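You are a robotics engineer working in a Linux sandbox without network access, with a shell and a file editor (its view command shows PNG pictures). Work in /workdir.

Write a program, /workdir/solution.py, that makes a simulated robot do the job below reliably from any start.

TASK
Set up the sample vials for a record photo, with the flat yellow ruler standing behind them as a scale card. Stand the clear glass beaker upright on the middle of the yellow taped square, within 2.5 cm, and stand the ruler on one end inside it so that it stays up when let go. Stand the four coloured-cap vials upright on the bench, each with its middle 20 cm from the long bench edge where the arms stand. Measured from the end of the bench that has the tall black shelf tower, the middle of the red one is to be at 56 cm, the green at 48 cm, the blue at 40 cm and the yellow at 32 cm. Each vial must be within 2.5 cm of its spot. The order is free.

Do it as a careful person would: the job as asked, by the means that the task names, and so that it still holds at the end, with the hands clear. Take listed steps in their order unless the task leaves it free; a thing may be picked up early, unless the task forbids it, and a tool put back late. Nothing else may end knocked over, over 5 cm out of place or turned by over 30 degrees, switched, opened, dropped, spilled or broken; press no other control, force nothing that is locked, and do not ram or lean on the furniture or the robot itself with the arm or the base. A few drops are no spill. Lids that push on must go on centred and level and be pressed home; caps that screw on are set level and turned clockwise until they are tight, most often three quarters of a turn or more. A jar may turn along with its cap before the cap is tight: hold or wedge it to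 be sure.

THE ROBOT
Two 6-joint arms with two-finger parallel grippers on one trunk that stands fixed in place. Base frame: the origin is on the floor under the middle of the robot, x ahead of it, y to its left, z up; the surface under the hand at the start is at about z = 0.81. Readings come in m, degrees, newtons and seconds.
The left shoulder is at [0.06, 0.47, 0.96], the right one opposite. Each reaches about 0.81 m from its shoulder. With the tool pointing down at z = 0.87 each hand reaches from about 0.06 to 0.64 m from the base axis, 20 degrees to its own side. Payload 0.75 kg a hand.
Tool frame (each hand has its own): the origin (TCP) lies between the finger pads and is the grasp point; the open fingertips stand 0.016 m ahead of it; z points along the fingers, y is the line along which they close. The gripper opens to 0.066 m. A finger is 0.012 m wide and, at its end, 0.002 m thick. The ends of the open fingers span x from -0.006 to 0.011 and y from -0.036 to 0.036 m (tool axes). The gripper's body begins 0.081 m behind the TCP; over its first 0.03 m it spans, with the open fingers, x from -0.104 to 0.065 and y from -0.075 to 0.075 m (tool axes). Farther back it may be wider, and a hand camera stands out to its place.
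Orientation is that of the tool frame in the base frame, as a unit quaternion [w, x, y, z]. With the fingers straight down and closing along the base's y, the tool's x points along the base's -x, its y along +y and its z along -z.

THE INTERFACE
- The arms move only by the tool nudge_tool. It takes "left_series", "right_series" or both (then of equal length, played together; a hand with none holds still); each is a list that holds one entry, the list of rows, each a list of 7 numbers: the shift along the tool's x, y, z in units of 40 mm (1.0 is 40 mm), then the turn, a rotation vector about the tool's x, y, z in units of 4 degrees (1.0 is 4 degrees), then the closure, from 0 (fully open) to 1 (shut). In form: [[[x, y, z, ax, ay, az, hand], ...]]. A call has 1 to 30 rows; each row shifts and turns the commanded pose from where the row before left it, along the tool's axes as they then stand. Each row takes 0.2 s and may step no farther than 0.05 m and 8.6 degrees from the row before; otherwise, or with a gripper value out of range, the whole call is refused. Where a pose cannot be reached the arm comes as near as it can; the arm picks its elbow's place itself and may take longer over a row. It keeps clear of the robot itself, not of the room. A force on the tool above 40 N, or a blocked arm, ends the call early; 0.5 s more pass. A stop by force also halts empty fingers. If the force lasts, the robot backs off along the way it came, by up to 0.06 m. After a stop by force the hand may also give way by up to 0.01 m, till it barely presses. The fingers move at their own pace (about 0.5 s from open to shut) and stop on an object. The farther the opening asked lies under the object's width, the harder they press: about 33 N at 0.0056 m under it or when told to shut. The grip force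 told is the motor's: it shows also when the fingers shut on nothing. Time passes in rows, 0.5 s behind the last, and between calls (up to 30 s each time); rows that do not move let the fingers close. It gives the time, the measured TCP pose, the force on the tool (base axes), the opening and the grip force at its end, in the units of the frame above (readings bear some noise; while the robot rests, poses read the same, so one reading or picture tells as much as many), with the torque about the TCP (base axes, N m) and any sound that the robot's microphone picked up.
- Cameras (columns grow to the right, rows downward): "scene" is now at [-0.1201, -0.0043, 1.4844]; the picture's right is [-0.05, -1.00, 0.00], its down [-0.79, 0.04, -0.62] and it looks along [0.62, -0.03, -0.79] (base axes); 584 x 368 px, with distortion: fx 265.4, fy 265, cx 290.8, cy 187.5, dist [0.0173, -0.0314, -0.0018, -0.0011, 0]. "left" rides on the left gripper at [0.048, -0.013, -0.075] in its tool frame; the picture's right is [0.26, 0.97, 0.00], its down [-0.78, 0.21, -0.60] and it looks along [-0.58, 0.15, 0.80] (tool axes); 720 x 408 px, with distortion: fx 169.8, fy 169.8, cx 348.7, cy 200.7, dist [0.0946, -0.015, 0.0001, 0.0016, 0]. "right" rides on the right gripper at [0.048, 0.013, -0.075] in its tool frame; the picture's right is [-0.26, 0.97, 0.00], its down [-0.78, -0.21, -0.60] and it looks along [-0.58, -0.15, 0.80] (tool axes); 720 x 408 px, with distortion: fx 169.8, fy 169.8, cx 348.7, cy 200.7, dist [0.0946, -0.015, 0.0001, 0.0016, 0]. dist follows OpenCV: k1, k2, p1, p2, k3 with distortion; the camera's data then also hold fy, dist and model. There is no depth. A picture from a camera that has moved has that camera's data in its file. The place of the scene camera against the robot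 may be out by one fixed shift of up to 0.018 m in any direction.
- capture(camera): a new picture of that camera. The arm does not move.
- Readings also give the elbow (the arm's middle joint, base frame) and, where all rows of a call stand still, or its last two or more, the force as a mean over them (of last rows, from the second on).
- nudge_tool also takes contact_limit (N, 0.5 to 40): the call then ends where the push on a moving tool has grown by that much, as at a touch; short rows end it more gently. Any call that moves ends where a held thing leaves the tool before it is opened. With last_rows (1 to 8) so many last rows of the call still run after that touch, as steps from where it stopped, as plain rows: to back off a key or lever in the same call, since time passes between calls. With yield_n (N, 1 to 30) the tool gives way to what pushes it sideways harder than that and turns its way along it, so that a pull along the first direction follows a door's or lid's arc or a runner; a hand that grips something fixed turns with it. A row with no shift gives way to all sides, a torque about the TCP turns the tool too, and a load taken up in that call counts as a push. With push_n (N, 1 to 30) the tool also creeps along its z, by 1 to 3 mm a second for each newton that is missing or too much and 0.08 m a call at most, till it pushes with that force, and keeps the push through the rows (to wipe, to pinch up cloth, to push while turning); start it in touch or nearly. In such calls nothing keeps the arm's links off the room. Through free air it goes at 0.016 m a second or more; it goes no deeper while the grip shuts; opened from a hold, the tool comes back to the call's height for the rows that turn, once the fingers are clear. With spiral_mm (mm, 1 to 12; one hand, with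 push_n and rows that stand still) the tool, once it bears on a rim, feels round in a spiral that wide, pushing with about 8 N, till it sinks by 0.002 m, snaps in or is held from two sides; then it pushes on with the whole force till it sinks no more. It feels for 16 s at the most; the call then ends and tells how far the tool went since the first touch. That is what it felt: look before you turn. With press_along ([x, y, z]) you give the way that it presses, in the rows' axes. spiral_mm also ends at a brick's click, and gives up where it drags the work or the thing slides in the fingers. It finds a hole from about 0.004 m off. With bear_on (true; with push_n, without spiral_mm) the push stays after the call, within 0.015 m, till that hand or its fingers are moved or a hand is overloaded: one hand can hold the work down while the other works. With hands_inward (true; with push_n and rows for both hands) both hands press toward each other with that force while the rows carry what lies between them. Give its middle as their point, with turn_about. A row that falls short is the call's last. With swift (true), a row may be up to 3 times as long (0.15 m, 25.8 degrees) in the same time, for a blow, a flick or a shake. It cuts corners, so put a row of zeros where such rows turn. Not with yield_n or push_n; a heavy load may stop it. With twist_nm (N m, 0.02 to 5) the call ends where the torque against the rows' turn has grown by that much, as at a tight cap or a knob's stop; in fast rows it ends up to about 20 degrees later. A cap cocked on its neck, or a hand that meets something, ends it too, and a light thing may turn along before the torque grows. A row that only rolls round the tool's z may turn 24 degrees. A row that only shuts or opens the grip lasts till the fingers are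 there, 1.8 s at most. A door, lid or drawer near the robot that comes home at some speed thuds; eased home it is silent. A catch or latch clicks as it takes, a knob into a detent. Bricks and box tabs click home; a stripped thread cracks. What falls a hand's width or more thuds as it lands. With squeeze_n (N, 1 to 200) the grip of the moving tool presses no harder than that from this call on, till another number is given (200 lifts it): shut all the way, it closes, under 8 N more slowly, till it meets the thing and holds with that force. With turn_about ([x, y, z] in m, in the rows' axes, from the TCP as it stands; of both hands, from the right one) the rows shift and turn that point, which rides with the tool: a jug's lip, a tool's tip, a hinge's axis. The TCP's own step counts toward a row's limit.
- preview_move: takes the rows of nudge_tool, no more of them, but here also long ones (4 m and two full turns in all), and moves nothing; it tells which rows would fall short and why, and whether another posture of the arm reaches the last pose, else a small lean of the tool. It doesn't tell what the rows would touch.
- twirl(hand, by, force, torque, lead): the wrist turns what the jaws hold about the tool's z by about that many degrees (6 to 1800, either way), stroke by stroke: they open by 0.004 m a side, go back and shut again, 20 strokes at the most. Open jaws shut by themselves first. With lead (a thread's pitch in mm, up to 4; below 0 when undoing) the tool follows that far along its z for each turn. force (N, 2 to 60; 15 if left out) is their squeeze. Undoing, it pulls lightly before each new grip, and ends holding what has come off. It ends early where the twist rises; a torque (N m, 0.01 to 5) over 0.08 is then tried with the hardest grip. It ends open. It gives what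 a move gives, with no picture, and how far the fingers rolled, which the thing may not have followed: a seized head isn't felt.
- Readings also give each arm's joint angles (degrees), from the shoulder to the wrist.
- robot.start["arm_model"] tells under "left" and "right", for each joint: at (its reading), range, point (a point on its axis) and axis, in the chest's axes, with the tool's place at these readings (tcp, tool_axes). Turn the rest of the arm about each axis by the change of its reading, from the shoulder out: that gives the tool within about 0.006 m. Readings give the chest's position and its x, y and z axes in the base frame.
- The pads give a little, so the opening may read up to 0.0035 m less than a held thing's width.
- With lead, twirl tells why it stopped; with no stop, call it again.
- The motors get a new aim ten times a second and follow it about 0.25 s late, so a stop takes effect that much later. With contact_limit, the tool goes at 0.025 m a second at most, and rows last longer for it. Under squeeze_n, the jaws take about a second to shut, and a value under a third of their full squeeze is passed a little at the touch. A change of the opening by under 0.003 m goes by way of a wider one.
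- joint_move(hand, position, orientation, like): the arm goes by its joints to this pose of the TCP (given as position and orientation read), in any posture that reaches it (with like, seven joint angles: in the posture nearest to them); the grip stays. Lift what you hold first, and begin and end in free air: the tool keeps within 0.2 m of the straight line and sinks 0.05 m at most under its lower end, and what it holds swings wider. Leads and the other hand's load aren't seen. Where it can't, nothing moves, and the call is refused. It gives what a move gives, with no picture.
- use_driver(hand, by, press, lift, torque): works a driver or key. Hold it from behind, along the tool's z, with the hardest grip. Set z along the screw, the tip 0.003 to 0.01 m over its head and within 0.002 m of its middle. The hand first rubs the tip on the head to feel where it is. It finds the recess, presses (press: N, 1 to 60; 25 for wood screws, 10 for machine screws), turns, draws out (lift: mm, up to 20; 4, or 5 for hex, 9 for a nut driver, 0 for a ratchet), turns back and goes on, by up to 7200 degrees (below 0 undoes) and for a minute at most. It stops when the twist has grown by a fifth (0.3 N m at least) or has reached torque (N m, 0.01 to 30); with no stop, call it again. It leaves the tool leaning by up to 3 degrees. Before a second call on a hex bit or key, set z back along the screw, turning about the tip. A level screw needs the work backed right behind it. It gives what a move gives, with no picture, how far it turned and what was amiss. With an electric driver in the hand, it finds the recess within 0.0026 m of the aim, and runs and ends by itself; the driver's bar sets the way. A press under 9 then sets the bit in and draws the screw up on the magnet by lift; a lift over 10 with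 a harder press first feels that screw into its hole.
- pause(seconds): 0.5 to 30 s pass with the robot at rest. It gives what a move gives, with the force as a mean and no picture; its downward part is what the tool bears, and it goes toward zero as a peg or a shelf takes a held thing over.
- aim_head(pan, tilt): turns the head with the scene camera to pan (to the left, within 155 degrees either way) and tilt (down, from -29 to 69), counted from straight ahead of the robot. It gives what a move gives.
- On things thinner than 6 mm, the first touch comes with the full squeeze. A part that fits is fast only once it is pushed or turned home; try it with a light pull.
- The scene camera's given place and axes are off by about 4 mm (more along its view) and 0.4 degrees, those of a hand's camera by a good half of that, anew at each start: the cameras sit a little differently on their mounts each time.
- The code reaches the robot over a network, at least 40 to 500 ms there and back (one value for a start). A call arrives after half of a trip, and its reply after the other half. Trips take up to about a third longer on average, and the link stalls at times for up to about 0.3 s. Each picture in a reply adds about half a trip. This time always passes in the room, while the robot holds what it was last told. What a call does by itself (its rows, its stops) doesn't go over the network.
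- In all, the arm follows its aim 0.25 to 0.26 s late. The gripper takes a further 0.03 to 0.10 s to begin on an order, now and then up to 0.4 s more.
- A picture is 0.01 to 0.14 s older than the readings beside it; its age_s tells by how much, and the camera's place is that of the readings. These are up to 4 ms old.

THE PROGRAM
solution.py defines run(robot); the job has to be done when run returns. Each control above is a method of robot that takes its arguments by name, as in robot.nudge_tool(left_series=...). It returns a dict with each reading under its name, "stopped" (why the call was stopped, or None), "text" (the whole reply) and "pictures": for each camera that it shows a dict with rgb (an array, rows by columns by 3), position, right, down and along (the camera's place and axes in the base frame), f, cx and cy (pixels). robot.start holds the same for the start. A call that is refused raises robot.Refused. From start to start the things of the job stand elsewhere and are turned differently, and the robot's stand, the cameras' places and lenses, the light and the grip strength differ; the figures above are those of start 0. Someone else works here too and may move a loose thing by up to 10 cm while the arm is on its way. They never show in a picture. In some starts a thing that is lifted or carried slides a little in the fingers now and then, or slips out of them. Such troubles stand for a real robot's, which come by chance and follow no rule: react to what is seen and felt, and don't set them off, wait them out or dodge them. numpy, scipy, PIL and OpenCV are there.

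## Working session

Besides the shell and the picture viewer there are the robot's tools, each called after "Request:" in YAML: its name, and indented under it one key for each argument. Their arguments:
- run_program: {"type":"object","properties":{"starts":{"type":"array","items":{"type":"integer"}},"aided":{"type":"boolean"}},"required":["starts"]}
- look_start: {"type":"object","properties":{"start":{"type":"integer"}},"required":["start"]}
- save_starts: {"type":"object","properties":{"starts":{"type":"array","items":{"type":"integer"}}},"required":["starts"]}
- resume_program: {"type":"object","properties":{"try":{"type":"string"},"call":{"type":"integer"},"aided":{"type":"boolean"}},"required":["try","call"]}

Start 0 reads:
time_s: 0.0
left_position: [0.2733, 0.0983, 1.0905]
left_orientation: [-0.003, 0.0, 1.0, 0.006]
left_contact_force: [0.0, -0.1, 0.1]
left_ft_torque: [-0.01, -0.01, -0.01]
left_gripper_width: 0.066
left_finger_force: 0.1
left_joint angles: [60.2, 15.3, 0.0, 63.8, 0.0, 101.6, 60.2]
left_elbow: [0.1268, 0.3496, 1.2335]
right_position: [0.308, -0.1748, 1.0915]
right_orientation: [-0.003, -0.001, 1.0, -0.004]
right_contact_force: [0.3, 0.6, 0.2]
right_ft_torque: [-0.05, 0.01, -0.01]
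right_gripper_width: 0.0657
right_finger_force: 0.0
right_joint angles: [50.0, 5.9, 0.0, 76.5, 0.0, 98.2, 49.9]
right_elbow: [0.1192, -0.4018, 1.25]
chest position: [-0.0001, -0.0001, 0.9599]
chest axes: [[1.0, 0.0, 0.0], [0.0, 1.0, 0.0], [0.0, 0.0, 1.0]]
head pan, tilt: [-2.9, 52.0]
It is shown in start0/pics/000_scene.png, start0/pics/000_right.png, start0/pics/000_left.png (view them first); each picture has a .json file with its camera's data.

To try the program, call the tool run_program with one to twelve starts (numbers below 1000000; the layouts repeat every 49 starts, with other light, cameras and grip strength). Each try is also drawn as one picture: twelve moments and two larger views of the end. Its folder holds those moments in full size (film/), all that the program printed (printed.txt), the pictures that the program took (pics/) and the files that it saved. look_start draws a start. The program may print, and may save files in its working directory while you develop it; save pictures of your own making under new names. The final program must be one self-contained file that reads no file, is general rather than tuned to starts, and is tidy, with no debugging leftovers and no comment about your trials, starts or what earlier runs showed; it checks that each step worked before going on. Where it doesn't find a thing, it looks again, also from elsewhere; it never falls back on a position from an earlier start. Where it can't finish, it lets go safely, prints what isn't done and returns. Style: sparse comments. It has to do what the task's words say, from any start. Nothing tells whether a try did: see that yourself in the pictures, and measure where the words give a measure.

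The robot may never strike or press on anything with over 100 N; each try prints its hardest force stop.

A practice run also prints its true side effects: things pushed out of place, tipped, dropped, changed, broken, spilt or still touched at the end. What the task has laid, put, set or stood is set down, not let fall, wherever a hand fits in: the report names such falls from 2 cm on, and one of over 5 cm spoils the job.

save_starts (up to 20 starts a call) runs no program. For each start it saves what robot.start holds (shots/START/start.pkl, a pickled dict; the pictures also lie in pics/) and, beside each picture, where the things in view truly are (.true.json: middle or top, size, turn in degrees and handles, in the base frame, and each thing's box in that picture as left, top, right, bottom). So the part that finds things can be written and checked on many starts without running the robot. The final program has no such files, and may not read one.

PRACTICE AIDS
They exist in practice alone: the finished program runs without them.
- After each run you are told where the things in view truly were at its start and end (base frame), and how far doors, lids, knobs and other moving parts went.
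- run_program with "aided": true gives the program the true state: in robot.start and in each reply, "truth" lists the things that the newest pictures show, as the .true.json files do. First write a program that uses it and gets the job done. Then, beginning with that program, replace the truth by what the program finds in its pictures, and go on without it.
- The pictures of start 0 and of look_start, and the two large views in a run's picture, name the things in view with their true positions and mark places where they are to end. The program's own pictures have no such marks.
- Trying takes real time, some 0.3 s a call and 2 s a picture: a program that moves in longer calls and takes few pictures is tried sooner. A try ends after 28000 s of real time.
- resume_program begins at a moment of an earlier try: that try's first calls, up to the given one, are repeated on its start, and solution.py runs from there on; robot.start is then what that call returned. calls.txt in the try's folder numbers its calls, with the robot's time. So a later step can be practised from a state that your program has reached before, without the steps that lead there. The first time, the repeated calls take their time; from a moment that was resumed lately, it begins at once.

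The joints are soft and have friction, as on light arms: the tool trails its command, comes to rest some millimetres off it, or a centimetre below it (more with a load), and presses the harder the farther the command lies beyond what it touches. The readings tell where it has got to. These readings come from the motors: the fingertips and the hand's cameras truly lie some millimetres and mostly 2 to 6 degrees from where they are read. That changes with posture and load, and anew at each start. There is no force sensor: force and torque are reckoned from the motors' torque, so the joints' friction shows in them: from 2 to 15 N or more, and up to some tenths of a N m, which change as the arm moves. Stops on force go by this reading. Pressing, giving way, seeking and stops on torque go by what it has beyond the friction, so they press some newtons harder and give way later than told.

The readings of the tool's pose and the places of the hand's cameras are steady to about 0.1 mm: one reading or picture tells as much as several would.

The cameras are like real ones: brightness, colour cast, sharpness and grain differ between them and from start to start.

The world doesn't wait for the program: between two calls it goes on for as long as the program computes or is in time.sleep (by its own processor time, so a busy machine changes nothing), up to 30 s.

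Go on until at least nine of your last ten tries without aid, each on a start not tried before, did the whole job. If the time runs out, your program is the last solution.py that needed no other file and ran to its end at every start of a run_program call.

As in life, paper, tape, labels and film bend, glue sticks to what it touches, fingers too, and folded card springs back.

```bash
cd /workdir; ls -laR . | head -50; cat start0/pics/*.json; nproc; free -g; python3 -c "import cv2, numpy, scipy; print(cv2.__version__, numpy.__version__, scipy.__version__)"; pip list 2>/dev/null
```

```text
.:
total 16
drwxr-xr-x  4 agent agent 4096 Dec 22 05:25 .
drwxr-xr-x 22 root  root  4096 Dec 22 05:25 ..
drwxr-xr-x  2 agent agent 4096 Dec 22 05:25 pics
drwxr-xr-x  3 agent agent 4096 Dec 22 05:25 start0

./pics:
total 8
drwxr-xr-x 2 agent agent 4096 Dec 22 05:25 .
drwxr-xr-x 4 agent agent 4096 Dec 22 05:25 ..

./start0:
total 12
drwxr-xr-x 3 agent agent 4096 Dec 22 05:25 .
drwxr-xr-x 4 agent agent 4096 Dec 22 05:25 ..
drwxr-xr-x 2 agent agent 4096 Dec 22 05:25 pics

./start0/pics:
total 1104
drwxr-xr-x 2 agent agent   4096 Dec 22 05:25 .
drwxr-xr-x 3 agent agent   4096 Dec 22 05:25 ..
-rw-r--r-- 1 agent agent    274 Jan  1  1970 000_left.json
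-rw-r--r-- 1 agent agent 390465 Jan  1  1970 000_left.png
-rw-r--r-- 1 agent agent    275 Jan  1  1970 000_right.json
-rw-r--r-- 1 agent agent 404879 Jan  1  1970 000_right.png
-rw-r--r-- 1 agent agent    280 Jan  1  1970 000_scene.json
-rw-r--r-- 1 agent agent 309679 Jan  1  1970 000_scene.png
{"position": [0.2266, 0.0848, 1.1662], "right": [-0.2572, 0.9663, 0.0128], "down": [0.7786, 0.1993, 0.5951], "along": [0.5724, 0.163, -0.8036], "f": 169.8, "cx": 348.7, "cy": 200.7, "fy": 169.8, "dist": [0.0946, -0.015, 0.0001, 0.0016, 0], "model": "radial", "age_s": 0.032}{"position": [0.2618, -0.1615, 1.1673], "right": [0.254, 0.9672, -0.01], "down": [0.7801, -0.1987, 0.5933], "along": [0.5718, -0.1585, -0.8049], "f": 169.8, "cx": 348.7, "cy": 200.7, "fy": 169.8, "dist": [0.0946, -0.015, 0.0001, 0.0016, 0], "model": "radial", "age_s": 0.054}{"position": [-0.1201, -0.0043, 1.4844], "right": [-0.0503, -0.9987, 0.0], "down": [-0.7866, 0.0397, -0.6161], "along": [0.6154, -0.031, -0.7876], "f": 265.4, "cx": 290.8, "cy": 187.5, "fy": 265.0, "dist": [0.0173, -0.0314, -0.0018, -0.0011, 0], "model": "radial", "age_s": 0.049}2
               total        used        free      shared  buff/cache   available
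Mem:               3           0           3           0           0           3
Swap:              0           0           0
4.12.0 2.3.5 1.16.1
```

View /workdir/start0/pics/000_scene.png

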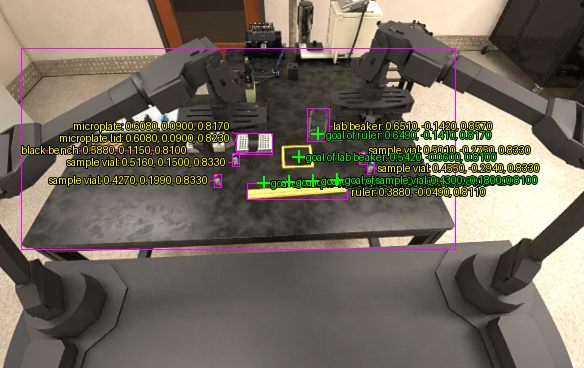

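View /workdir/start0/pics/000_left.png

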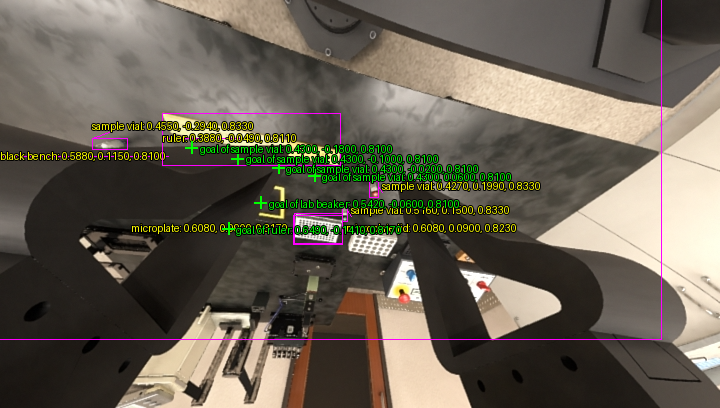

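View /workdir/start0/pics/000_right.png

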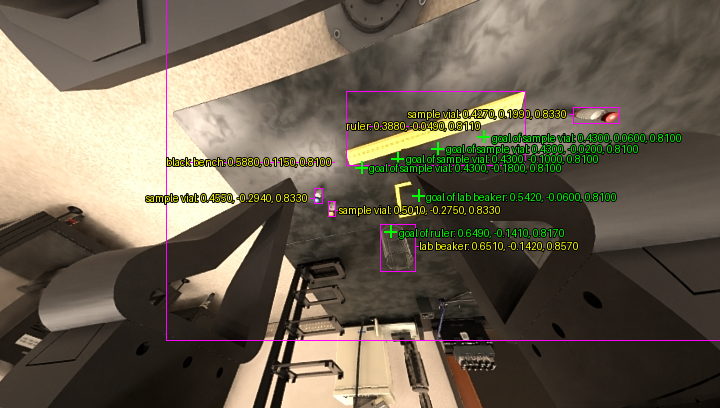

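Request:
save_starts:
  starts: [0,1,2,3,4,5,6,7,8,9,10,11,12,13,14,15,16,17,18,19]

```text
shots/0: start.pkl, pics/000_scene.true.json, pics/000_right.true.json, pics/000_left.true.json
shots/1: start.pkl, pics/000_scene.true.json, pics/000_right.true.json, pics/000_left.true.json
shots/2: start.pkl, pics/000_scene.true.json, pics/000_right.true.json, pics/000_left.true.json
shots/3: start.pkl, pics/000_scene.true.json, pics/000_right.true.json, pics/000_left.true.json
shots/4: start.pkl, pics/000_scene.true.json, pics/000_right.true.json, pics/000_left.true.json
shots/5: start.pkl, pics/000_scene.true.json, pics/000_right.true.json, pics/000_left.true.json
shots/6: start.pkl, pics/000_scene.true.json, pics/000_right.true.json, pics/000_left.true.json
shots/7: start.pkl, pics/000_scene.true.json, pics/000_right.true.json, pics/000_left.true.json
shots/8: start.pkl, pics/000_scene.true.json, pics/000_right.true.json, pics/000_left.true.json
shots/9: start.pkl, pics/000_scene.true.json, pics/000_right.true.json, pics/000_left.true.json
shots/10: start.pkl, pics/000_scene.true.json, pics/000_right.true.json, pics/000_left.true.json
shots/11: start.pkl, pics/000_scene.true.json, pics/000_right.true.json, pics/000_left.true.json
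shots/12: start.pkl, pics/000_scene.true.json, pics/000_right.true.json, pics/000_left.true.json
shots/13: start.pkl, pics/000_scene.true.json, pics/000_right.true.json, pics/000_left.true.json
shots/14: start.pkl, pics/000_scene.true.json, pics/000_right.true.json, pics/000_left.true.json
shots/15: start.pkl, pics/000_scene.true.json, pics/000_right.true.json, pics/000_left.true.json
shots/16: start.pkl, pics/000_scene.true.json, pics/000_right.true.json, pics/000_left.true.json
shots/17: start.pkl, pics/000_scene.true.json, pics/000_right.true.json, pics/000_left.true.json
shots/18: start.pkl, pics/000_scene.true.json, pics/000_right.true.json, pics/000_left.true.json
shots/19: start.pkl, pics/000_scene.true.json, pics/000_right.true.json, pics/000_left.true.json
```

Request:
look_start:
  start: 1

```text
time_s: 0.0
left_position: [0.2675, 0.1131, 1.0915]
left_orientation: [-0.003, 0.0, 1.0, 0.005]
left_contact_force: [-1.0, -0.4, 0.3]
left_ft_torque: [0.02, 0.0, 0.01]
left_gripper_width: 0.0659
left_finger_force: 0.2
left_joint angles: [59.8, 11.7, 0.0, 68.8, 0.0, 100.2, 59.7]
left_elbow: [0.1209, 0.3686, 1.2387]
right_position: [0.3106, -0.1697, 1.091]
right_orientation: [-0.004, -0.001, 1.0, -0.005]
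right_contact_force: [0.6, 0.4, 0.0]
right_ft_torque: [0.01, -0.06, 0.0]
right_gripper_width: 0.0662
right_finger_force: 0.0
right_joint angles: [50.1, 7.2, 0.0, 75.1, 0.0, 98.5, 50.0]
right_elbow: [0.1197, -0.3971, 1.2502]
chest position: [0.0001, -0.0002, 0.96]
chest axes: [[1.0, 0.0, 0.0], [0.0, 1.0, 0.0], [0.0, 0.0, 1.0]]
head pan, tilt: [-7.1, 51.7]
pictures: runs/002_start1/pics/000_scene.png, runs/002_start1/pics/000_right.png, runs/002_start1/pics/000_left.png
```

```bash
cd /workdir; ls -R shots/0; for f in shots/0/pics/*.true.json; do echo $f; cat $f; echo; done; python3 -c "
import pickle
s=pickle.load(open('shots/0/start.pkl','rb'))
for k,v in s.items():
    if k=='pictures':
        for c,p in v.items(): print(c,{a:(b if a!='rgb' else b.shape) for a,b in p.items()})
    else: print(k,':',v)
"
```

```text
shots/0:
pics
start.pkl

shots/0/pics:
000_left.json
000_left.png
000_left.true.json
000_right.json
000_right.png
000_right.true.json
000_scene.json
000_scene.png
000_scene.true.json
shots/0/pics/000_left.true.json
{"time_s": 0.0, "things": [{"name": "sample vial", "centre": [0.427, 0.199, 0.833], "size": [0.015, 0.015, 0.046], "yaw": -168.0, "tilt": 0, "foot_top_z": [0.81, 0.856], "box": [369, 181, 378, 197]}, {"name": "black bench", "top": [0.588, 0.115, 0.81], "size": [1.21, 0.7], "yaw": -90.0, "box": [-29, -22, 661, 339]}, {"name": "sample vial", "centre": [0.516, 0.15, 0.833], "size": [0.015, 0.015, 0.046], "yaw": -90.0, "tilt": 0, "foot_top_z": [0.81, 0.856], "box": [342, 205, 347, 221]}, {"name": "lab beaker", "centre": [0.651, -0.142, 0.857], "size": [0.075, 0.071, 0.095], "yaw": 162.0, "tilt": 0, "foot_top_z": [0.81, 0.905]}, {"name": "yellow taped square", "top": [0.542, -0.06, 0.81], "size": [0.09, 0.09], "yaw": -90.0}, {"name": "ruler", "centre":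 [0.388, -0.049, 0.811], "size": [0.312, 0.034, 0.003], "yaw": 92.0, "tilt": 0, "foot_top_z": [0.81, 0.813], "box": [162, 113, 340, 165]}, {"name": "sample vial", "centre": [0.455, -0.294, 0.833], "size": [0.015, 0.015, 0.046], "yaw": 142.0, "tilt": 0, "foot_top_z": [0.81, 0.856], "box": [92, 138, 127, 149]}, {"name": "sample vial", "centre": [0.501, -0.275, 0.833], "size": [0.015, 0.015, 0.046], "yaw": -61.0, "tilt": 0, "foot_top_z": [0.81, 0.856]}, {"name": "microplate lid", "centre": [0.608, 0.09, 0.823], "size": [0.128, 0.085, 0.005], "yaw": -90.0, "tilt": 0, "foot_top_z": [0.82, 0.826], "box": [293, 215, 342, 244]}, {"name": "microplate", "centre": [0.608, 0.09, 0.817], "size": [0.128, 0.085, 0.014], "yaw": -90.0, "tilt": 0, "foot_top_z": [0.81, 0.824], "box": [294, 213, 342, 243]}]}
shots/0/pics/000_right.true.json
{"time_s": 0.0, "things": [{"name": "sample vial", "centre": [0.427, 0.199, 0.833], "size": [0.015, 0.015, 0.046], "yaw": -168.0, "tilt": 0, "foot_top_z": [0.81, 0.856], "box": [573, 107, 619, 123]}, {"name": "black bench", "top": [0.588, 0.115, 0.81], "size": [1.21, 0.7], "yaw": -90.0, "box": [166, -19, 733, 340]}, {"name": "sample vial", "centre": [0.516, 0.15, 0.833], "size": [0.015, 0.015, 0.046], "yaw": -90.0, "tilt": 0, "foot_top_z": [0.81, 0.856]}, {"name": "lab beaker", "centre": [0.651, -0.142, 0.857], "size": [0.075, 0.071, 0.095], "yaw": 162.0, "tilt": 0, "foot_top_z": [0.81, 0.905], "box": [380, 224, 415, 271]}, {"name": "yellow taped square", "top": [0.542, -0.06, 0.81], "size": [0.09, 0.09], "yaw": -90.0}, {"name": "ruler", "centre": [0.388, -0.049, 0.811], "size": [0.312, 0.034, 0.003], "yaw": 92.0, "tilt": 0, "foot_top_z": [0.81, 0.813], "box": [346, 91, 525, 165]}, {"name": "sample vial", "centre": [0.455, -0.294, 0.833], "size": [0.015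, 0.015, 0.046], "yaw": 142.0, "tilt": 0, "foot_top_z": [0.81, 0.856], "box": [314, 188, 322, 203]}, {"name": "sample vial", "centre": [0.501, -0.275, 0.833], "size": [0.015, 0.015, 0.046], "yaw": -61.0, "tilt": 0, "foot_top_z": [0.81, 0.856], "box": [328, 201, 335, 216]}, {"name": "microplate lid", "centre": [0.608, 0.09, 0.823], "size": [0.128, 0.085, 0.005], "yaw": -90.0, "tilt": 0, "foot_top_z": [0.82, 0.826]}, {"name": "microplate", "centre": [0.608, 0.09, 0.817], "size": [0.128, 0.085, 0.014], "yaw": -90.0, "tilt": 0, "foot_top_z": [0.81, 0.824]}]}
shots/0/pics/000_scene.true.json
{"time_s": 0.0, "things": [{"name": "sample vial", "centre": [0.427, 0.199, 0.833], "size": [0.015, 0.015, 0.046], "yaw": -168.0, "tilt": 0, "foot_top_z": [0.81, 0.856], "box": [214, 174, 221, 187]}, {"name": "black bench", "top": [0.588, 0.115, 0.81], "size": [1.21, 0.7], "yaw": -90.0, "box": [21, 48, 455, 249]}, {"name": "sample vial", "centre": [0.516, 0.15, 0.833], "size": [0.015, 0.015, 0.046], "yaw": -90.0, "tilt": 0, "foot_top_z": [0.81, 0.856], "box": [232, 153, 239, 166]}, {"name": "lab beaker", "centre": [0.651, -0.142, 0.857], "size": [0.075, 0.071, 0.095], "yaw": 162.0, "tilt": 0, "foot_top_z": [0.81, 0.905], "box": [307, 108, 329, 141]}, {"name": "yellow taped square", "top": [0.542, -0.06, 0.81], "size": [0.09, 0.09], "yaw": -90.0}, {"name": "ruler", "centre": [0.388, -0.049, 0.811], "size": [0.312, 0.034, 0.003], "yaw": 92.0, "tilt": 0, "foot_top_z": [0.81, 0.813], "box": [247, 183, 347, 199]}, {"name": "sample vial", "centre": [0.455, -0.294, 0.833], "size": [0.015, 0.015, 0.046], "yaw": 142.0, "tilt": 0, "foot_top_z": [0.81, 0.856], "box": [367, 161, 374, 174]}, {"name": "sample vial", "centre": [0.501, -0.275, 0.833], "size": [0.015, 0.015, 0.046], "yaw": -61.0, "tilt":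 0, "foot_top_z": [0.81, 0.856], "box": [359, 152, 365, 164]}, {"name": "microplate lid", "centre": [0.608, 0.09, 0.823], "size": [0.128, 0.085, 0.005], "yaw": -90.0, "tilt": 0, "foot_top_z": [0.82, 0.826], "box": [236, 133, 272, 152]}, {"name": "microplate", "centre": [0.608, 0.09, 0.817], "size": [0.128, 0.085, 0.014], "yaw": -90.0, "tilt": 0, "foot_top_z": [0.81, 0.824], "box": [236, 133, 272, 154]}]}
stopped : None
text : time_s: 0.0
left_position: [0.2733, 0.0983, 1.0905]
left_orientation: [-0.003, 0.0, 1.0, 0.006]
left_contact_force: [0.0, -0.1, 0.1]
left_ft_torque: [-0.01, -0.01, -0.01]
left_gripper_width: 0.066
left_finger_force: 0.1
left_joint angles: [60.2, 15.3, 0.0, 63.8, 0.0, 101.6, 60.2]
left_elbow: [0.1268, 0.3496, 1.2335]
right_position: [0.308, -0.1748, 1.0915]
right_orientation: [-0.003, -0.001, 1.0, -0.004]
right_contact_force: [0.3, 0.6, 0.2]
right_ft_torque: [-0.05, 0.01, -0.01]
right_gripper_width: 0.0657
right_finger_force: 0.0
right_joint angles: [50.0, 5.9, 0.0, 76.5, 0.0, 98.2, 49.9]
right_elbow: [0.1192, -0.4018, 1.25]
chest position: [-0.0001, -0.0001, 0.9599]
chest axes: [[1.0, 0.0, 0.0], [0.0, 1.0, 0.0], [0.0, 0.0, 1.0]]
head pan, tilt: [-2.9, 52.0]
time_s : 0.0
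left_position : [0.2733, 0.0983, 1.0905]
left_orientation : [-0.003, 0.0, 1.0, 0.006]
left_contact_force : [0.0, -0.1, 0.1]
left_ft_torque : [-0.01, -0.01, -0.01]
left_gripper_width : 0.066
left_finger_force : 0.1
left_joint angles : [60.2, 15.3, 0.0, 63.8, 0.0, 101.6, 60.2]
left_elbow : [0.1268, 0.3496, 1.2335]
right_position : [0.308, -0.1748, 1.0915]
right_orientation : [-0.003, -0.001, 1.0, -0.004]
right_contact_force : [0.3, 0.6, 0.2]
right_ft_torque : [-0.05, 0.01, -0.01]
right_gripper_width : 0.0657
right_finger_force : 0.0
right_joint angles : [50.0, 5.9, 0.0, 76.5, 0.0, 98.2, 49.9]
right_elbow : [0.1192, -0.4018, 1.25]
chest position : [-0.0001, -0.0001, 0.9599]
chest axes : [[1.0, 0.0, 0.0], [0.0, 1.0, 0.0], [0.0, 0.0, 1.0]]
head pan, tilt : [-2.9, 52.0]
scene {'position': array([-0.1201, -0.0043,  1.4844]), 'right': array([-0.0503, -0.9987,  0.    ]), 'down': array([-0.7866,  0.0397, -0.6161]), 'along': array([ 0.6154, -0.031 , -0.7876]), 'f': 265.4, 'cx': 290.8, 'cy': 187.5, 'fy': 265.0, 'dist': array([ 0.0173, -0.0314, -0.0018, -0.0011,  0.    ]), 'model': 'radial', 'age_s': 0.049, 'rgb': (368, 584, 3)}
right {'position': array([ 0.2618, -0.1615,  1.1673]), 'right': array([ 0.254 ,  0.9672, -0.01  ]), 'down': array([ 0.7801, -0.1987,  0.5933]), 'along': array([ 0.5718, -0.1585, -0.8049]), 'f': 169.8, 'cx': 348.7, 'cy': 200.7, 'fy': 169.8, 'dist': array([ 0.0946, -0.015 ,  0.0001,  0.0016,  0.    ]), 'model': 'radial', 'age_s': 0.054, 'rgb': (408, 720, 3)}
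left {'position': array([0.2266, 0.0848, 1.1662]), 'right': array([-0.2572,  0.9663,  0.0128]), 'down': array([0.7786, 0.1993, 0.5951]), 'along': array([ 0.5724,  0.163 , -0.8036]), 'f': 169.8, 'cx': 348.7, 'cy': 200.7, 'fy': 169.8, 'dist': array([ 0.0946, -0.015 ,  0.0001,  0.0016,  0.    ]), 'model': 'radial', 'age_s': 0.032, 'rgb': (408, 720, 3)}
arm_model : {'left': {'at': [60.18, 15.32, 0.0, 63.8, -0.04, 101.64, 60.15], 'range': [[-175.0, 175.0], [-104.0, 70.0], [0.0, 0.0], [2.0, 178.0], [-175.0, 175.0], [-105.0, 126.0], [-175.0, 175.0]], 'point': [[0.06, 0.47, -0.048], [0.06, 0.47, 0.0], [0.06, 0.47, 0.0], [0.128, 0.3514, 0.2736], [0.2256, 0.181, 0.3114], [0.2745, 0.0958, 0.3303], [0.2738, 0.097, 0.2255]], 'axis': [[0.0, 0.0, -1.0], [0.8676, 0.4973, 0.0], [0.0, 0.0, 0.0], [0.8676, 0.4973, 0.0], [-0.4883, 0.852, -0.1888], [0.8675, 0.4974, 0.0007], [0.0059, -0.0117, 0.9999]], 'slides': [False, False, False, False, False, False, False], 'tcp': [0.2734, 0.0981, 0.1305], 'tool_axes': [[-1.0, -0.0004, 0.0051], [-0.0004, 0.9999, 0.0117], [-0.0051, 0.0117, -0.9999]]}, 'right': {'at': [49.99, 5.95, 0.0, 76.55, -0.01, 98.15, 49.86], 'range': [[-175.0, 175.0], [-104.0, 70.0], [0.0, 0.0], [2.0, 178.0], [-175.0, 175.0], [-105.0, 126.0], [-175.0, 175.0]], 'point': [[0.06, -0.47, -0.0481], [0.06, -0.47, 0.0], [0.06, -0.47, 0.0], [0.1181, -0.4008, 0.2922], [0.2456, -0.249, 0.3183], [0.3093, -0.173, 0.3314], [0.3086, -0.1739, 0.2267]], 'axis': [[0.0, 0.0, 1.0], [-0.7659, 0.6429, 0.0], [0.0, 0.0, 0.0], [-0.7659, 0.6429, 0.0], [0.6374, 0.7593, 0.1306], [-0.7659, 0.643, -0.0002], [-0.0071, -0.0088, -0.9999]], 'slides': [False, False, False, False, False, False, False], 'tcp': [0.308, -0.1748, 0.1317], 'tool_axes': [[-1.0, -0.0014, 0.0063], [-0.0015, 1.0, -0.0088], [-0.0063, -0.0088, -0.9999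]]}}
```

View /workdir/runs/002_start1/pics/000_scene.png

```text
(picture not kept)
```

```bash
cd /workdir; mkdir -p dev view; cat > dev/tab.py <<'E'
import json,glob,pickle,sys
for s in range(49):
    try: st=pickle.load(open(f'shots/{s}/start.pkl','rb'))
    except: continue
    T={}
    for c in ['scene','left','right']:
        for t in json.load(open(f'shots/{s}/pics/000_{c}.true.json'))['things']:
            p=t.get('centre',t.get('top'))
            T[(t['name'],tuple(p))]=t
    print('start',s, st['head pan, tilt'], st['pictures']['scene']['position'], st['pictures']['scene']['f'],st['pictures']['scene']['rgb'].shape,st['pictures']['left']['f'],st['pictures']['left']['rgb'].shape)
    print('   '+'; '.join(f"{k[0].split()[-1]} {list(k[1])} {t['yaw']}" + (f" T{t['tilt']}" if t.get('tilt') else '') for k,t in sorted(T.items()) if 'lid' not in k[0]))
E
python3 dev/tab.py
python3 -c "
import cv2
for c in ['scene','left','right']:
    im=cv2.imread(f'shots/0/pics/000_{c}.png'); cv2.imwrite(f'view/s0_{c}.png',cv2.resize(im,None,fx=2.4,fy=2.4,interpolation=cv2.INTER_CUBIC))
"
```

```text
start 0 [-2.9, 52.0] [-0.1201 -0.0043  1.4844] 265.4 (368, 584, 3) 169.8 (408, 720, 3)
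   bench [0.588, 0.115, 0.81] -90.0; beaker [0.651, -0.142, 0.857] 162.0; microplate [0.608, 0.09, 0.817] -90.0; ruler [0.388, -0.049, 0.811] 92.0; vial [0.427, 0.199, 0.833] -168.0; vial [0.455, -0.294, 0.833] 142.0; vial [0.501, -0.275, 0.833] -61.0; vial [0.516, 0.15, 0.833] -90.0; square [0.542, -0.06, 0.81] -90.0
start 1 [-7.1, 51.7] [-0.1204 -0.0108  1.4848] 314.5 (368, 584, 3) 169.8 (408, 720, 3)
   bench [0.588, 0.165, 0.81] -90.0; beaker [0.576, -0.223, 0.857] -51.0; microplate [0.602, 0.14, 0.817] -90.0; ruler [0.342, 0.014, 0.811] 100.0; vial [0.407, -0.262, 0.833] -69.0; vial [0.429, 0.205, 0.833] -17.0; vial [0.482, -0.233, 0.833] -28.0; vial [0.518, 0.198, 0.833] -54.0; square [0.542, -0.01, 0.81] -90.0
start 2 [-9.3, 56.2] [-0.1265 -0.0131  1.4782] 288.8 (368, 584, 3) 169.8 (408, 720, 3)
   bench [0.588, 0.215, 0.81] -90.0; beaker [0.506, -0.064, 0.857] 179.0; microplate [0.542, 0.153, 0.817] -90.0; ruler [0.301, 0.104, 0.811] -90.0; vial [0.335, -0.216, 0.833] 83.0; vial [0.354, 0.255, 0.833] 163.0; vial [0.424, -0.209, 0.833] -143.0; vial [0.446, 0.254, 0.833] -156.0; rack [0.555, 0.323, 0.824] -90.0; square [0.542, 0.04, 0.81] -90.0
start 3 [2.2, 54.1] [-0.1227  0.0032  1.4812] 263.0 (368, 584, 3) 169.8 (408, 720, 3)
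   bench [0.638, 0.165, 0.81] -90.0; weight [0.657, 0.657, 0.831] -90.0; weight [0.657, 0.692, 0.835] -90.0; beaker [0.699, -0.184, 0.857] -77.0; ruler [0.38, -0.007, 0.811] -83.0; vial [0.453, -0.269, 0.833] -53.0; vial [0.472, 0.241, 0.833] 31.0; vial [0.525, -0.264, 0.833] -60.0; vial [0.554, 0.215, 0.833] 8.0; stand [0.657, 0.66, 0.818] -90.0; weight [0.657, 0.626, 0.827] -90.0; square [0.592, -0.01, 0.81] -90.0
start 4 [-18.1, 41.8] [-0.1138 -0.0305  1.5009] 302.2 (368, 584, 3) 169.8 (408, 720, 3)
   bench [0.588, 0.165, 0.81] -90.0; beaker [0.637, -0.193, 0.857] -141.0; microplate [0.594, 0.14, 0.817] -90.0; ruler [0.349, -0.081, 0.811] 91.0; vial [0.394, -0.225, 0.833] 134.0; vial [0.427, 0.249, 0.833] -91.0; vial [0.482, -0.214, 0.833] -26.0; vial [0.507, 0.209, 0.833] -56.0; square [0.542, -0.01, 0.81] -90.0
start 5 [-16.8, 40.9] [-0.1122 -0.0285  1.5024] 265.2 (368, 584, 3) 169.8 (408, 720, 3)
   bench [0.588, 0.265, 0.81] -90.0; beaker [0.579, -0.147, 0.857] -131.0; ruler [0.33, 0.094, 0.811] 85.0; vial [0.396, -0.155, 0.833] -166.0; vial [0.399, 0.301, 0.833] -89.0; vial [0.458, -0.157, 0.833] -140.0; vial [0.483, 0.277, 0.833] -168.0; square [0.542, 0.09, 0.81] -90.0
start 6 [7.4, 62.4] [-0.1349  0.0094  1.4698] 279.1 (368, 584, 3) 169.8 (408, 720, 3)
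   bench [0.588, 0.215, 0.81] -90.0; beaker [0.456, -0.114, 0.857] -166.0; microplate [0.542, 0.159, 0.817] -90.0; ruler [0.313, 0.072, 0.811] 87.0; vial [0.35, -0.231, 0.833] 59.0; vial [0.382, 0.286, 0.833] 29.0; vial [0.42, -0.252, 0.833] -55.0; vial [0.46, 0.238, 0.833] 5.0; square [0.542, 0.04, 0.81] -90.0
start 7 [-25.9, 48.4] [-0.1249 -0.0398  1.4899] 262.4 (368, 584, 3) 169.8 (408, 720, 3)
   bench [0.588, 0.165, 0.81] -90.0; beaker [0.623, -0.271, 0.857] 0.0; microplate [0.542, 0.102, 0.817] -90.0; ruler [0.305, 0.013, 0.811] 108.0; vial [0.361, -0.282, 0.833] 168.0; vial [0.379, 0.201, 0.833] 93.0; vial [0.445, 0.21, 0.833] -135.0; vial [0.45, -0.279, 0.833] -43.0; rack [0.555, 0.272, 0.824] -90.0; square [0.542, -0.01, 0.81] -90.0
start 8 [3.4, 45.5] [-0.1127  0.0056  1.4947] 261.4 (368, 584, 3) 169.8 (408, 720, 3)
   bench [0.588, 0.165, 0.81] -90.0; beaker [0.53, -0.124, 0.857] 125.0; microplate [0.606, 0.14, 0.817] -90.0; ruler [0.343, 0.055, 0.811] -94.0; vial [0.419, -0.266, 0.833] 178.0; vial [0.442, 0.198, 0.833] 109.0; vial [0.484, -0.238, 0.833] -86.0; vial [0.51, 0.183, 0.833] 146.0; square [0.542, -0.01, 0.81] -90.0
start 9 [-20.5, 53.0] [-0.1267 -0.0301  1.4829] 292.4 (368, 584, 3) 169.8 (408, 720, 3)
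   bench [0.588, 0.165, 0.81] -90.0; beaker [0.493, -0.164, 0.857] 83.0; microplate [0.571, 0.14, 0.817] -90.0; ruler [0.341, -0.008, 0.811] -107.0; vial [0.402, -0.254, 0.833] -3.0; vial [0.412, 0.223, 0.833] -15.0; vial [0.464, 0.208, 0.833] -66.0; vial [0.485, -0.276, 0.833] -23.0; square [0.542, -0.01, 0.81] -90.0
start 10 [-8.4, 40.2] [-0.1085 -0.0145  1.5036] 277.5 (368, 584, 3) 169.8 (408, 720, 3)
   bench [0.588, 0.165, 0.81] -90.0; beaker [0.553, -0.153, 0.857] -179.0; microplate [0.542, 0.104, 0.817] -90.0; ruler [0.321, 0.059, 0.811] 92.0; vial [0.367, -0.282, 0.833] -25.0; vial [0.386, 0.19, 0.833] -63.0; vial [0.434, -0.265, 0.833] 99.0; vial [0.467, 0.155, 0.833] -49.0; rack [0.555, 0.274, 0.824] -90.0; square [0.542, -0.01, 0.81] -90.0
start 11 [1.6, 52.7] [-0.1209  0.0024  1.4832] 274.8 (368, 584, 3) 169.8 (408, 720, 3)
   bench [0.588, 0.015, 0.81] -90.0; beaker [0.707, -0.234, 0.857] 55.0; ruler [0.336, -0.241, 0.811] -85.0; vial [0.404, -0.378, 0.833] 61.0; vial [0.427, 0.046, 0.833] 111.0; vial [0.486, -0.378, 0.833] 44.0; vial [0.496, 0.038, 0.833] 172.0; square [0.542, -0.16, 0.81] -90.0
start 12 [-13.5, 44.6] [-0.1144 -0.0223  1.496 ] 278.4 (368, 584, 3) 169.8 (408, 720, 3)
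   bench [0.588, 0.265, 0.81] -90.0; beaker [0.558, -0.062, 0.857] -148.0; microplate [0.504, 0.24, 0.817] -90.0; ruler [0.287, 0.063, 0.811] 106.0; vial [0.308, -0.119, 0.833] -151.0; vial [0.338, 0.305, 0.833] -96.0; vial [0.392, 0.296, 0.833] 136.0; vial [0.396, -0.133, 0.833] 160.0; rack [0.517, 0.41, 0.824] -90.0; square [0.542, 0.09, 0.81] -90.0
start 13 [-20.0, 44.1] [-0.1169 -0.0328  1.4969] 274.2 (368, 584, 3) 169.8 (408, 720, 3)
   bench [0.588, 0.215, 0.81] -90.0; beaker [0.445, -0.049, 0.857] 77.0; microplate [0.58, 0.19, 0.817] -90.0; ruler [0.308, 0.091, 0.811] 91.0; vial [0.374, -0.178, 0.833] 78.0; vial [0.399, 0.25, 0.833] -84.0; vial [0.459, -0.174, 0.833] -51.0; vial [0.486, 0.235, 0.833] -11.0; square [0.542, 0.04, 0.81] -90.0
start 14 [-12.5, 54.6] [-0.1254 -0.0181  1.4804] 306.0 (368, 584, 3) 169.8 (408, 720, 3)
   bench [0.588, 0.165, 0.81] -90.0; beaker [0.601, -0.265, 0.857] 146.0; microplate [0.585, 0.14, 0.817] -90.0; ruler [0.328, 0.019, 0.811] -105.0; vial [0.385, -0.295, 0.833] 115.0; vial [0.424, 0.185, 0.833] 17.0; vial [0.458, -0.267, 0.833] -27.0; vial [0.487, 0.149, 0.833] 153.0; square [0.542, -0.01, 0.81] -90.0
start 15 [9.4, 49.5] [-0.1183  0.0147  1.4882] 261.0 (368, 584, 3) 169.8 (408, 720, 3)
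   bench [0.588, 0.215, 0.81] -90.0; beaker [0.512, -0.044, 0.857] -77.0; microplate [0.592, 0.19, 0.817] -90.0; ruler [0.34, 0.04, 0.811] -90.0; vial [0.387, -0.225, 0.833] 85.0; vial [0.422, 0.242, 0.833] -51.0; vial [0.471, -0.248, 0.833] -39.0; vial [0.506, 0.238, 0.833] -100.0; square [0.542, 0.04, 0.81] -90.0
start 16 [-11.5, 43.5] [-0.1125 -0.0193  1.4979] 273.8 (368, 584, 3) 169.8 (408, 720, 3)
   bench [0.588, 0.215, 0.81] -90.0; beaker [0.519, -0.027, 0.857] 124.0; microplate [0.569, 0.19, 0.817] -90.0; ruler [0.318, 0.029, 0.811] -63.0; vial [0.364, -0.141, 0.833] -29.0; vial [0.391, 0.291, 0.833] -92.0; vial [0.444, -0.163, 0.833] -139.0; vial [0.476, 0.267, 0.833] -78.0; square [0.542, 0.04, 0.81] -90.0
start 17 [7.2, 58.1] [-0.1287  0.0098  1.4755] 264.0 (368, 584, 3) 169.8 (408, 720, 3)
   bench [0.588, 0.215, 0.81] -90.0; beaker [0.629, -0.122, 0.857] 159.0; microplate [0.513, 0.19, 0.817] -90.0; ruler [0.288, 0.083, 0.811] 82.0; vial [0.339, 0.297, 0.833] 32.0; vial [0.341, -0.191, 0.833] 56.0; vial [0.382, -0.192, 0.833] -135.0; vial [0.413, 0.265, 0.833] 156.0; rack [0.526, 0.36, 0.824] -90.0; square [0.542, 0.04, 0.81] -90.0
start 18 [0.3, 43.5] [-1.1060e-01  5.0000e-04  1.4979e+00] 294.2 (368, 584, 3) 169.8 (408, 720, 3)
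   bench [0.588, 0.165, 0.81] -90.0; beaker [0.633, -0.205, 0.857] 176.0; microplate [0.521, 0.14, 0.817] -90.0; ruler [0.279, 0.044, 0.811] -87.0; vial [0.343, -0.259, 0.833] 29.0; vial [0.362, 0.244, 0.833] -164.0; vial [0.387, -0.253, 0.833] -54.0; vial [0.42, 0.219, 0.833] -121.0; square [0.542, -0.01, 0.81] -90.0
start 19 [-14.2, 47.2] [-0.1173 -0.0227  1.4918] 304.9 (368, 584, 3) 169.8 (408, 720, 3)
   bench [0.588, 0.215, 0.81] -90.0; beaker [0.56, -0.146, 0.857] 158.0; microplate [0.581, 0.19, 0.817] -90.0; ruler [0.312, 0.077, 0.811] 62.0; vial [0.387, -0.199, 0.833] -71.0; vial [0.409, 0.28, 0.833] -90.0; vial [0.463, -0.22, 0.833] 125.0; vial [0.491, 0.235, 0.833] -41.0; rack [0.594, 0.36, 0.824] -90.0; square [0.542, 0.04, 0.81] -90.0
```

View /workdir/view/s0_scene.png

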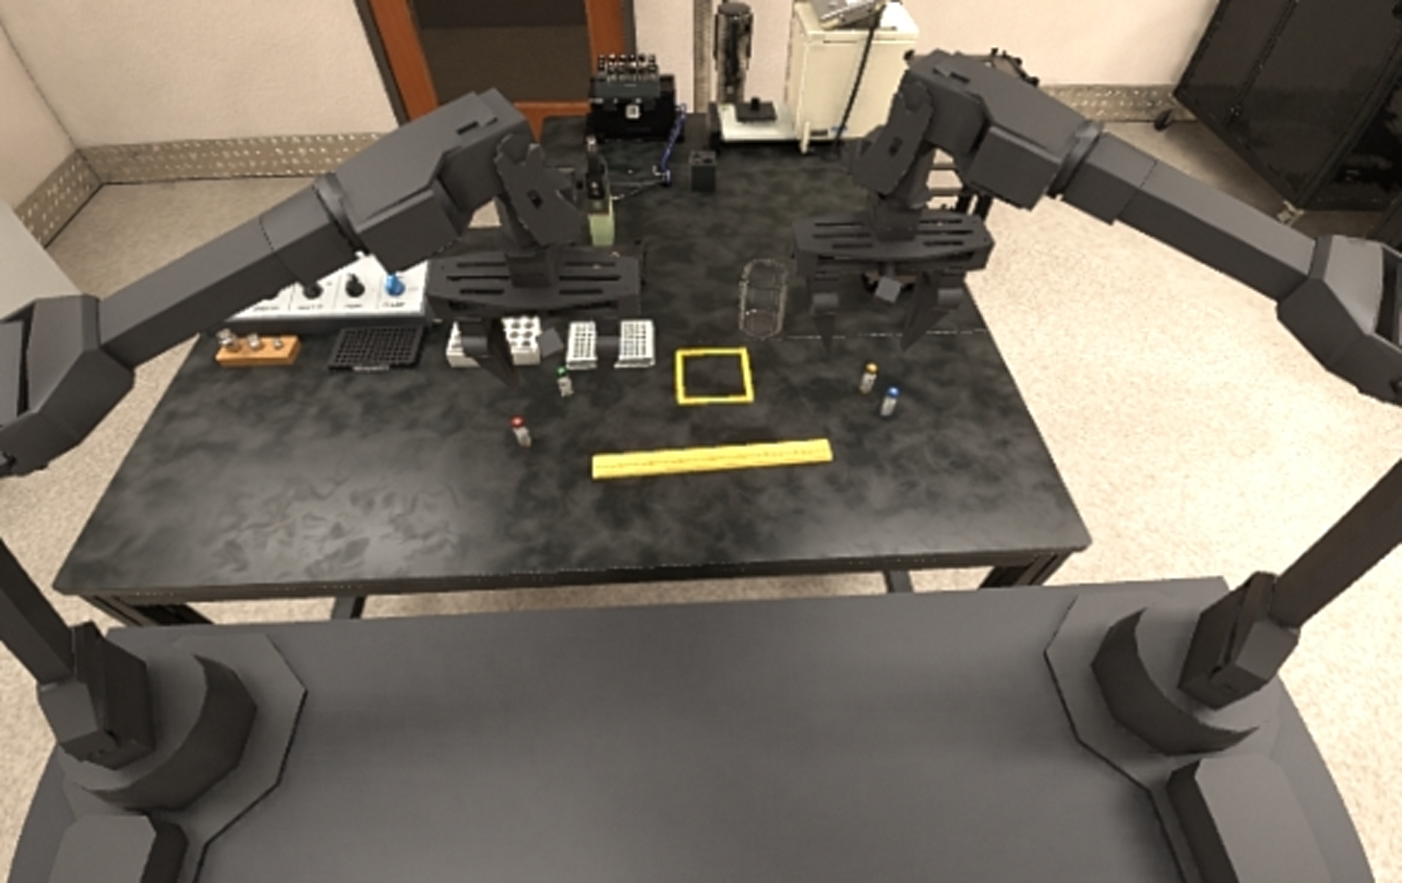

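View /workdir/view/s0_right.png

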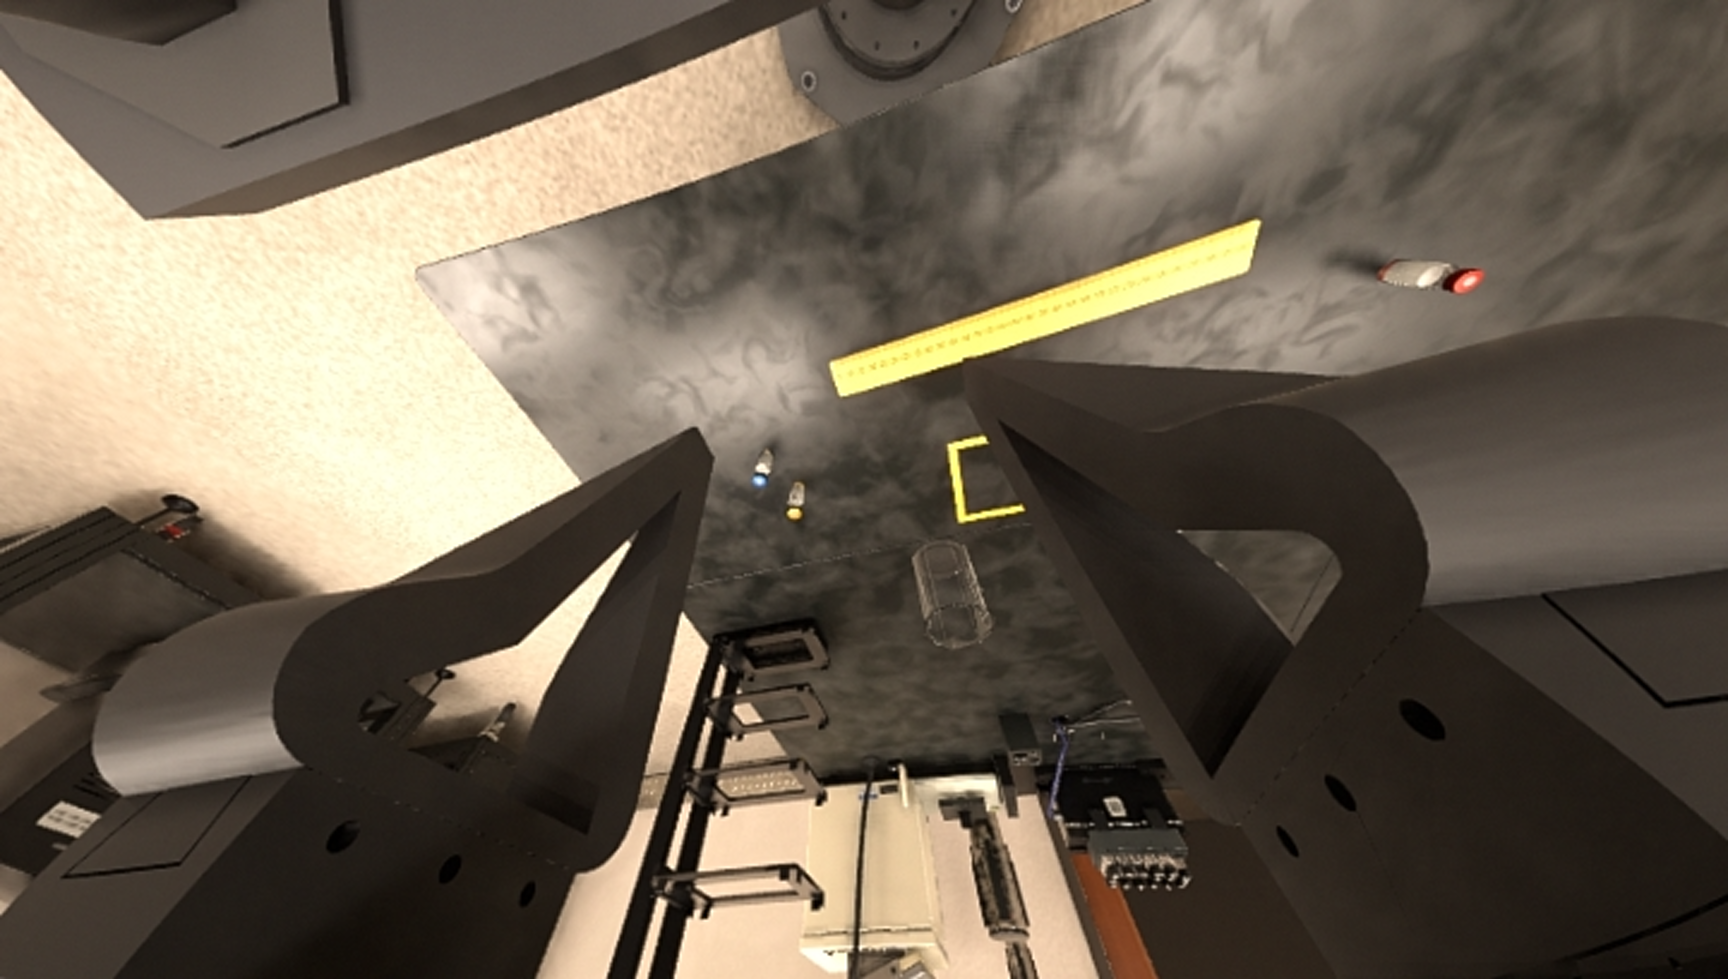

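```bash
cd /workdir; cat > dev/lib.py <<'E'
import json,pickle,numpy as np,cv2
from scipy.spatial.transform import Rotation as Rot
from scipy.optimize import least_squares
class Cam:
    def __init__(s,p):
        s.p=np.array(p['position'],float); R=np.array([p['right'],p['down'],p['along']],float).T
        u,_,v=np.linalg.svd(R); s.R=u@v
        s.K=np.array([[p['f'],0,p['cx']],[0,p.get('fy',p['f']),p['cy']],[0,0,1]],float); s.d=np.array(p['dist'],float); s.rgb=p.get('rgb')
    def proj(s,P):
        P=np.atleast_2d(np.array(P,float)); q=(P-s.p)@s.R
        x,y=q[:,0]/q[:,2],q[:,1]/q[:,2]; r2=x*x+y*y; k1,k2,p1,p2,k3=s.d
        g=1+k1*r2+k2*r2**2+k3*r2**3
        xd=x*g+2*p1*x*y+p2*(r2+2*x*x); yd=y*g+p1*(r2+2*y*y)+2*p2*x*y
        return np.c_[xd*s.K[0,0]+s.K[0,2],yd*s.K[1,1]+s.K[1,2]]
    def ray(s,uv):
        uv=np.atleast_2d(np.array(uv,float))
        n=cv2.undistortPointsIter(uv[:,None],s.K,s.d,None,None,(3,60,1e-8))[:,0]
        return np.c_[n,np.ones(len(n))]@s.R.T
    def plane(s,uv,z):
        r=s.ray(uv); return s.p+r*((z-s.p[2])/r[:,2])[:,None]
def load(s): return pickle.load(open(f'/workdir/shots/{s}/start.pkl','rb'))
def truth(s):
    T={}
    for c in ['scene','left','right']:
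        for t in json.load(open(f'/workdir/shots/{s}/pics/000_{c}.true.json'))['things']:
            T[(t['name'],tuple(t.get('centre',t.get('top'))))]=t
    return list(T.values())
def ortho(c,z,x0,x1,y0,y1,res):
    xs=np.arange(x1,x0,-res); ys=np.arange(y1,y0,-res)
    X,Y=np.meshgrid(xs,ys,indexing='ij'); uv=c.proj(np.c_[X.ravel(),Y.ravel(),np.full(X.size,z)]).reshape(*X.shape,2).astype(np.float32)
    return cv2.remap(c.rgb,uv[...,0],uv[...,1],cv2.INTER_CUBIC)
E
cat > dev/a1.py <<'E'
from lib import *
np.set_printoptions(precision=4,suppress=True,linewidth=200)
for s in range(20):
    st=load(s); T=truth(s); c=Cam(st['pictures']['scene'])
    hsv=cv2.cvtColor(c.rgb,cv2.COLOR_RGB2HSV)
    r=c.rgb.astype(float); yl=np.minimum(r[...,0],r[...,1])-r[...,2]
    m=(yl>45).astype(np.uint8)
    n,lab,stt,cen=cv2.connectedComponentsWithStats(m)
    out=[]
    for name in ['ruler','yellow taped square']:
        t=[t for t in T if t['name']==name][0]; p=np.array(t.get('centre',t.get('top')))
        uv=c.proj(p)[0]; k=1+np.argmin(np.linalg.norm(cen[1:]-uv,axis=1)+1000*(stt[1:,4]<60))
        v,u=np.nonzero(lab==k); P=c.plane(np.c_[u,v],0.812 if name=='ruler' else .81)[:,:2]
        (cx,cy),(w,h),a=cv2.minAreaRect((P*1000).astype(np.float32))
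        out.append(f"{name[:6]} d=({cx-p[0]*1000:.1f},{cy-p[1]*1000:.1f}) size {max(w,h):.1f} {min(w,h):.1f}")
    print(s,*out)
st=load(0); c=Cam(st['pictures']['scene'])
im=ortho(c,.81,.15,1.0,-.6,.8,.001)
for x in [.23,.238,.43]: cv2.line(im,(0,int((1-x)*1000)),(60,int((1-x)*1000)),(255,0,0)); cv2.line(im,(1250,int((1-x)*1000)),(1400,int((1-x)*1000)),(255,0,0))
for y in [-.5,-.49,.72]: cv2.line(im,(int((.8-y)*1000),700),(int((.8-y)*1000),850),(255,0,0))
cv2.imwrite('../view/o.png',im[...,::-1])
E
cd dev; python3 a1.py
```

```text
0 ruler d=(4.6,0.6) size 320.3 41.4 yellow d=(7.5,0.6) size 116.6 114.8
1 ruler d=(5.4,4.7) size 316.7 39.5 yellow d=(5.5,3.3) size 114.1 111.7
2 ruler d=(10.2,-2.3) size 317.6 39.3 yellow d=(13.7,-6.3) size 118.8 110.4
3 ruler d=(1.7,6.4) size 317.1 38.5 yellow d=(4.6,6.7) size 110.4 110.1
4 ruler d=(15.0,2.4) size 319.7 39.1 yellow d=(18.6,3.2) size 117.1 114.0
5 ruler d=(6.2,3.6) size 317.6 37.1 yellow d=(11.9,2.3) size 116.0 109.4
6 ruler d=(1.6,2.3) size 316.3 39.2 yellow d=(1.8,2.9) size 114.2 111.9
7 ruler d=(1.8,-0.2) size 315.7 37.5 yellow d=(3.6,-2.3) size 115.6 108.2
8 ruler d=(6.0,3.9) size 319.2 40.6 yellow d=(9.0,1.8) size 118.8 114.8
9 ruler d=(8.9,0.4) size 318.5 39.5 yellow d=(12.8,0.1) size 115.3 113.1
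10 ruler d=(8.2,3.1) size 317.9 39.0 yellow d=(10.6,0.1) size 117.1 110.0
11 ruler d=(-1.1,0.1) size 322.6 38.7 yellow d=(4.6,2.9) size 115.4 113.9
12 ruler d=(6.1,8.6) size 316.5 37.1 yellow d=(7.2,8.6) size 112.4 109.4
13 ruler d=(8.3,-3.5) size 317.3 38.9 yellow d=(10.4,-7.0) size 117.1 115.0
14 ruler d=(3.7,4.3) size 321.8 38.1 yellow d=(10.8,6.0) size 115.3 112.9
15 ruler d=(5.6,-2.8) size 319.9 39.7 yellow d=(9.9,-6.5) size 115.8 114.3
16 ruler d=(8.9,0.4) size 318.7 38.1 yellow d=(15.1,0.7) size 116.7 114.8
17 ruler d=(8.9,-2.1) size 320.3 40.5 yellow d=(14.9,-0.7) size 118.8 114.2
18 ruler d=(-6.9,-3.2) size 316.9 37.4 yellow d=(-4.9,-4.9) size 114.0 110.0
19 ruler d=(6.2,7.9) size 316.6 37.0 yellow d=(7.6,8.5) size 114.0 112.5
```

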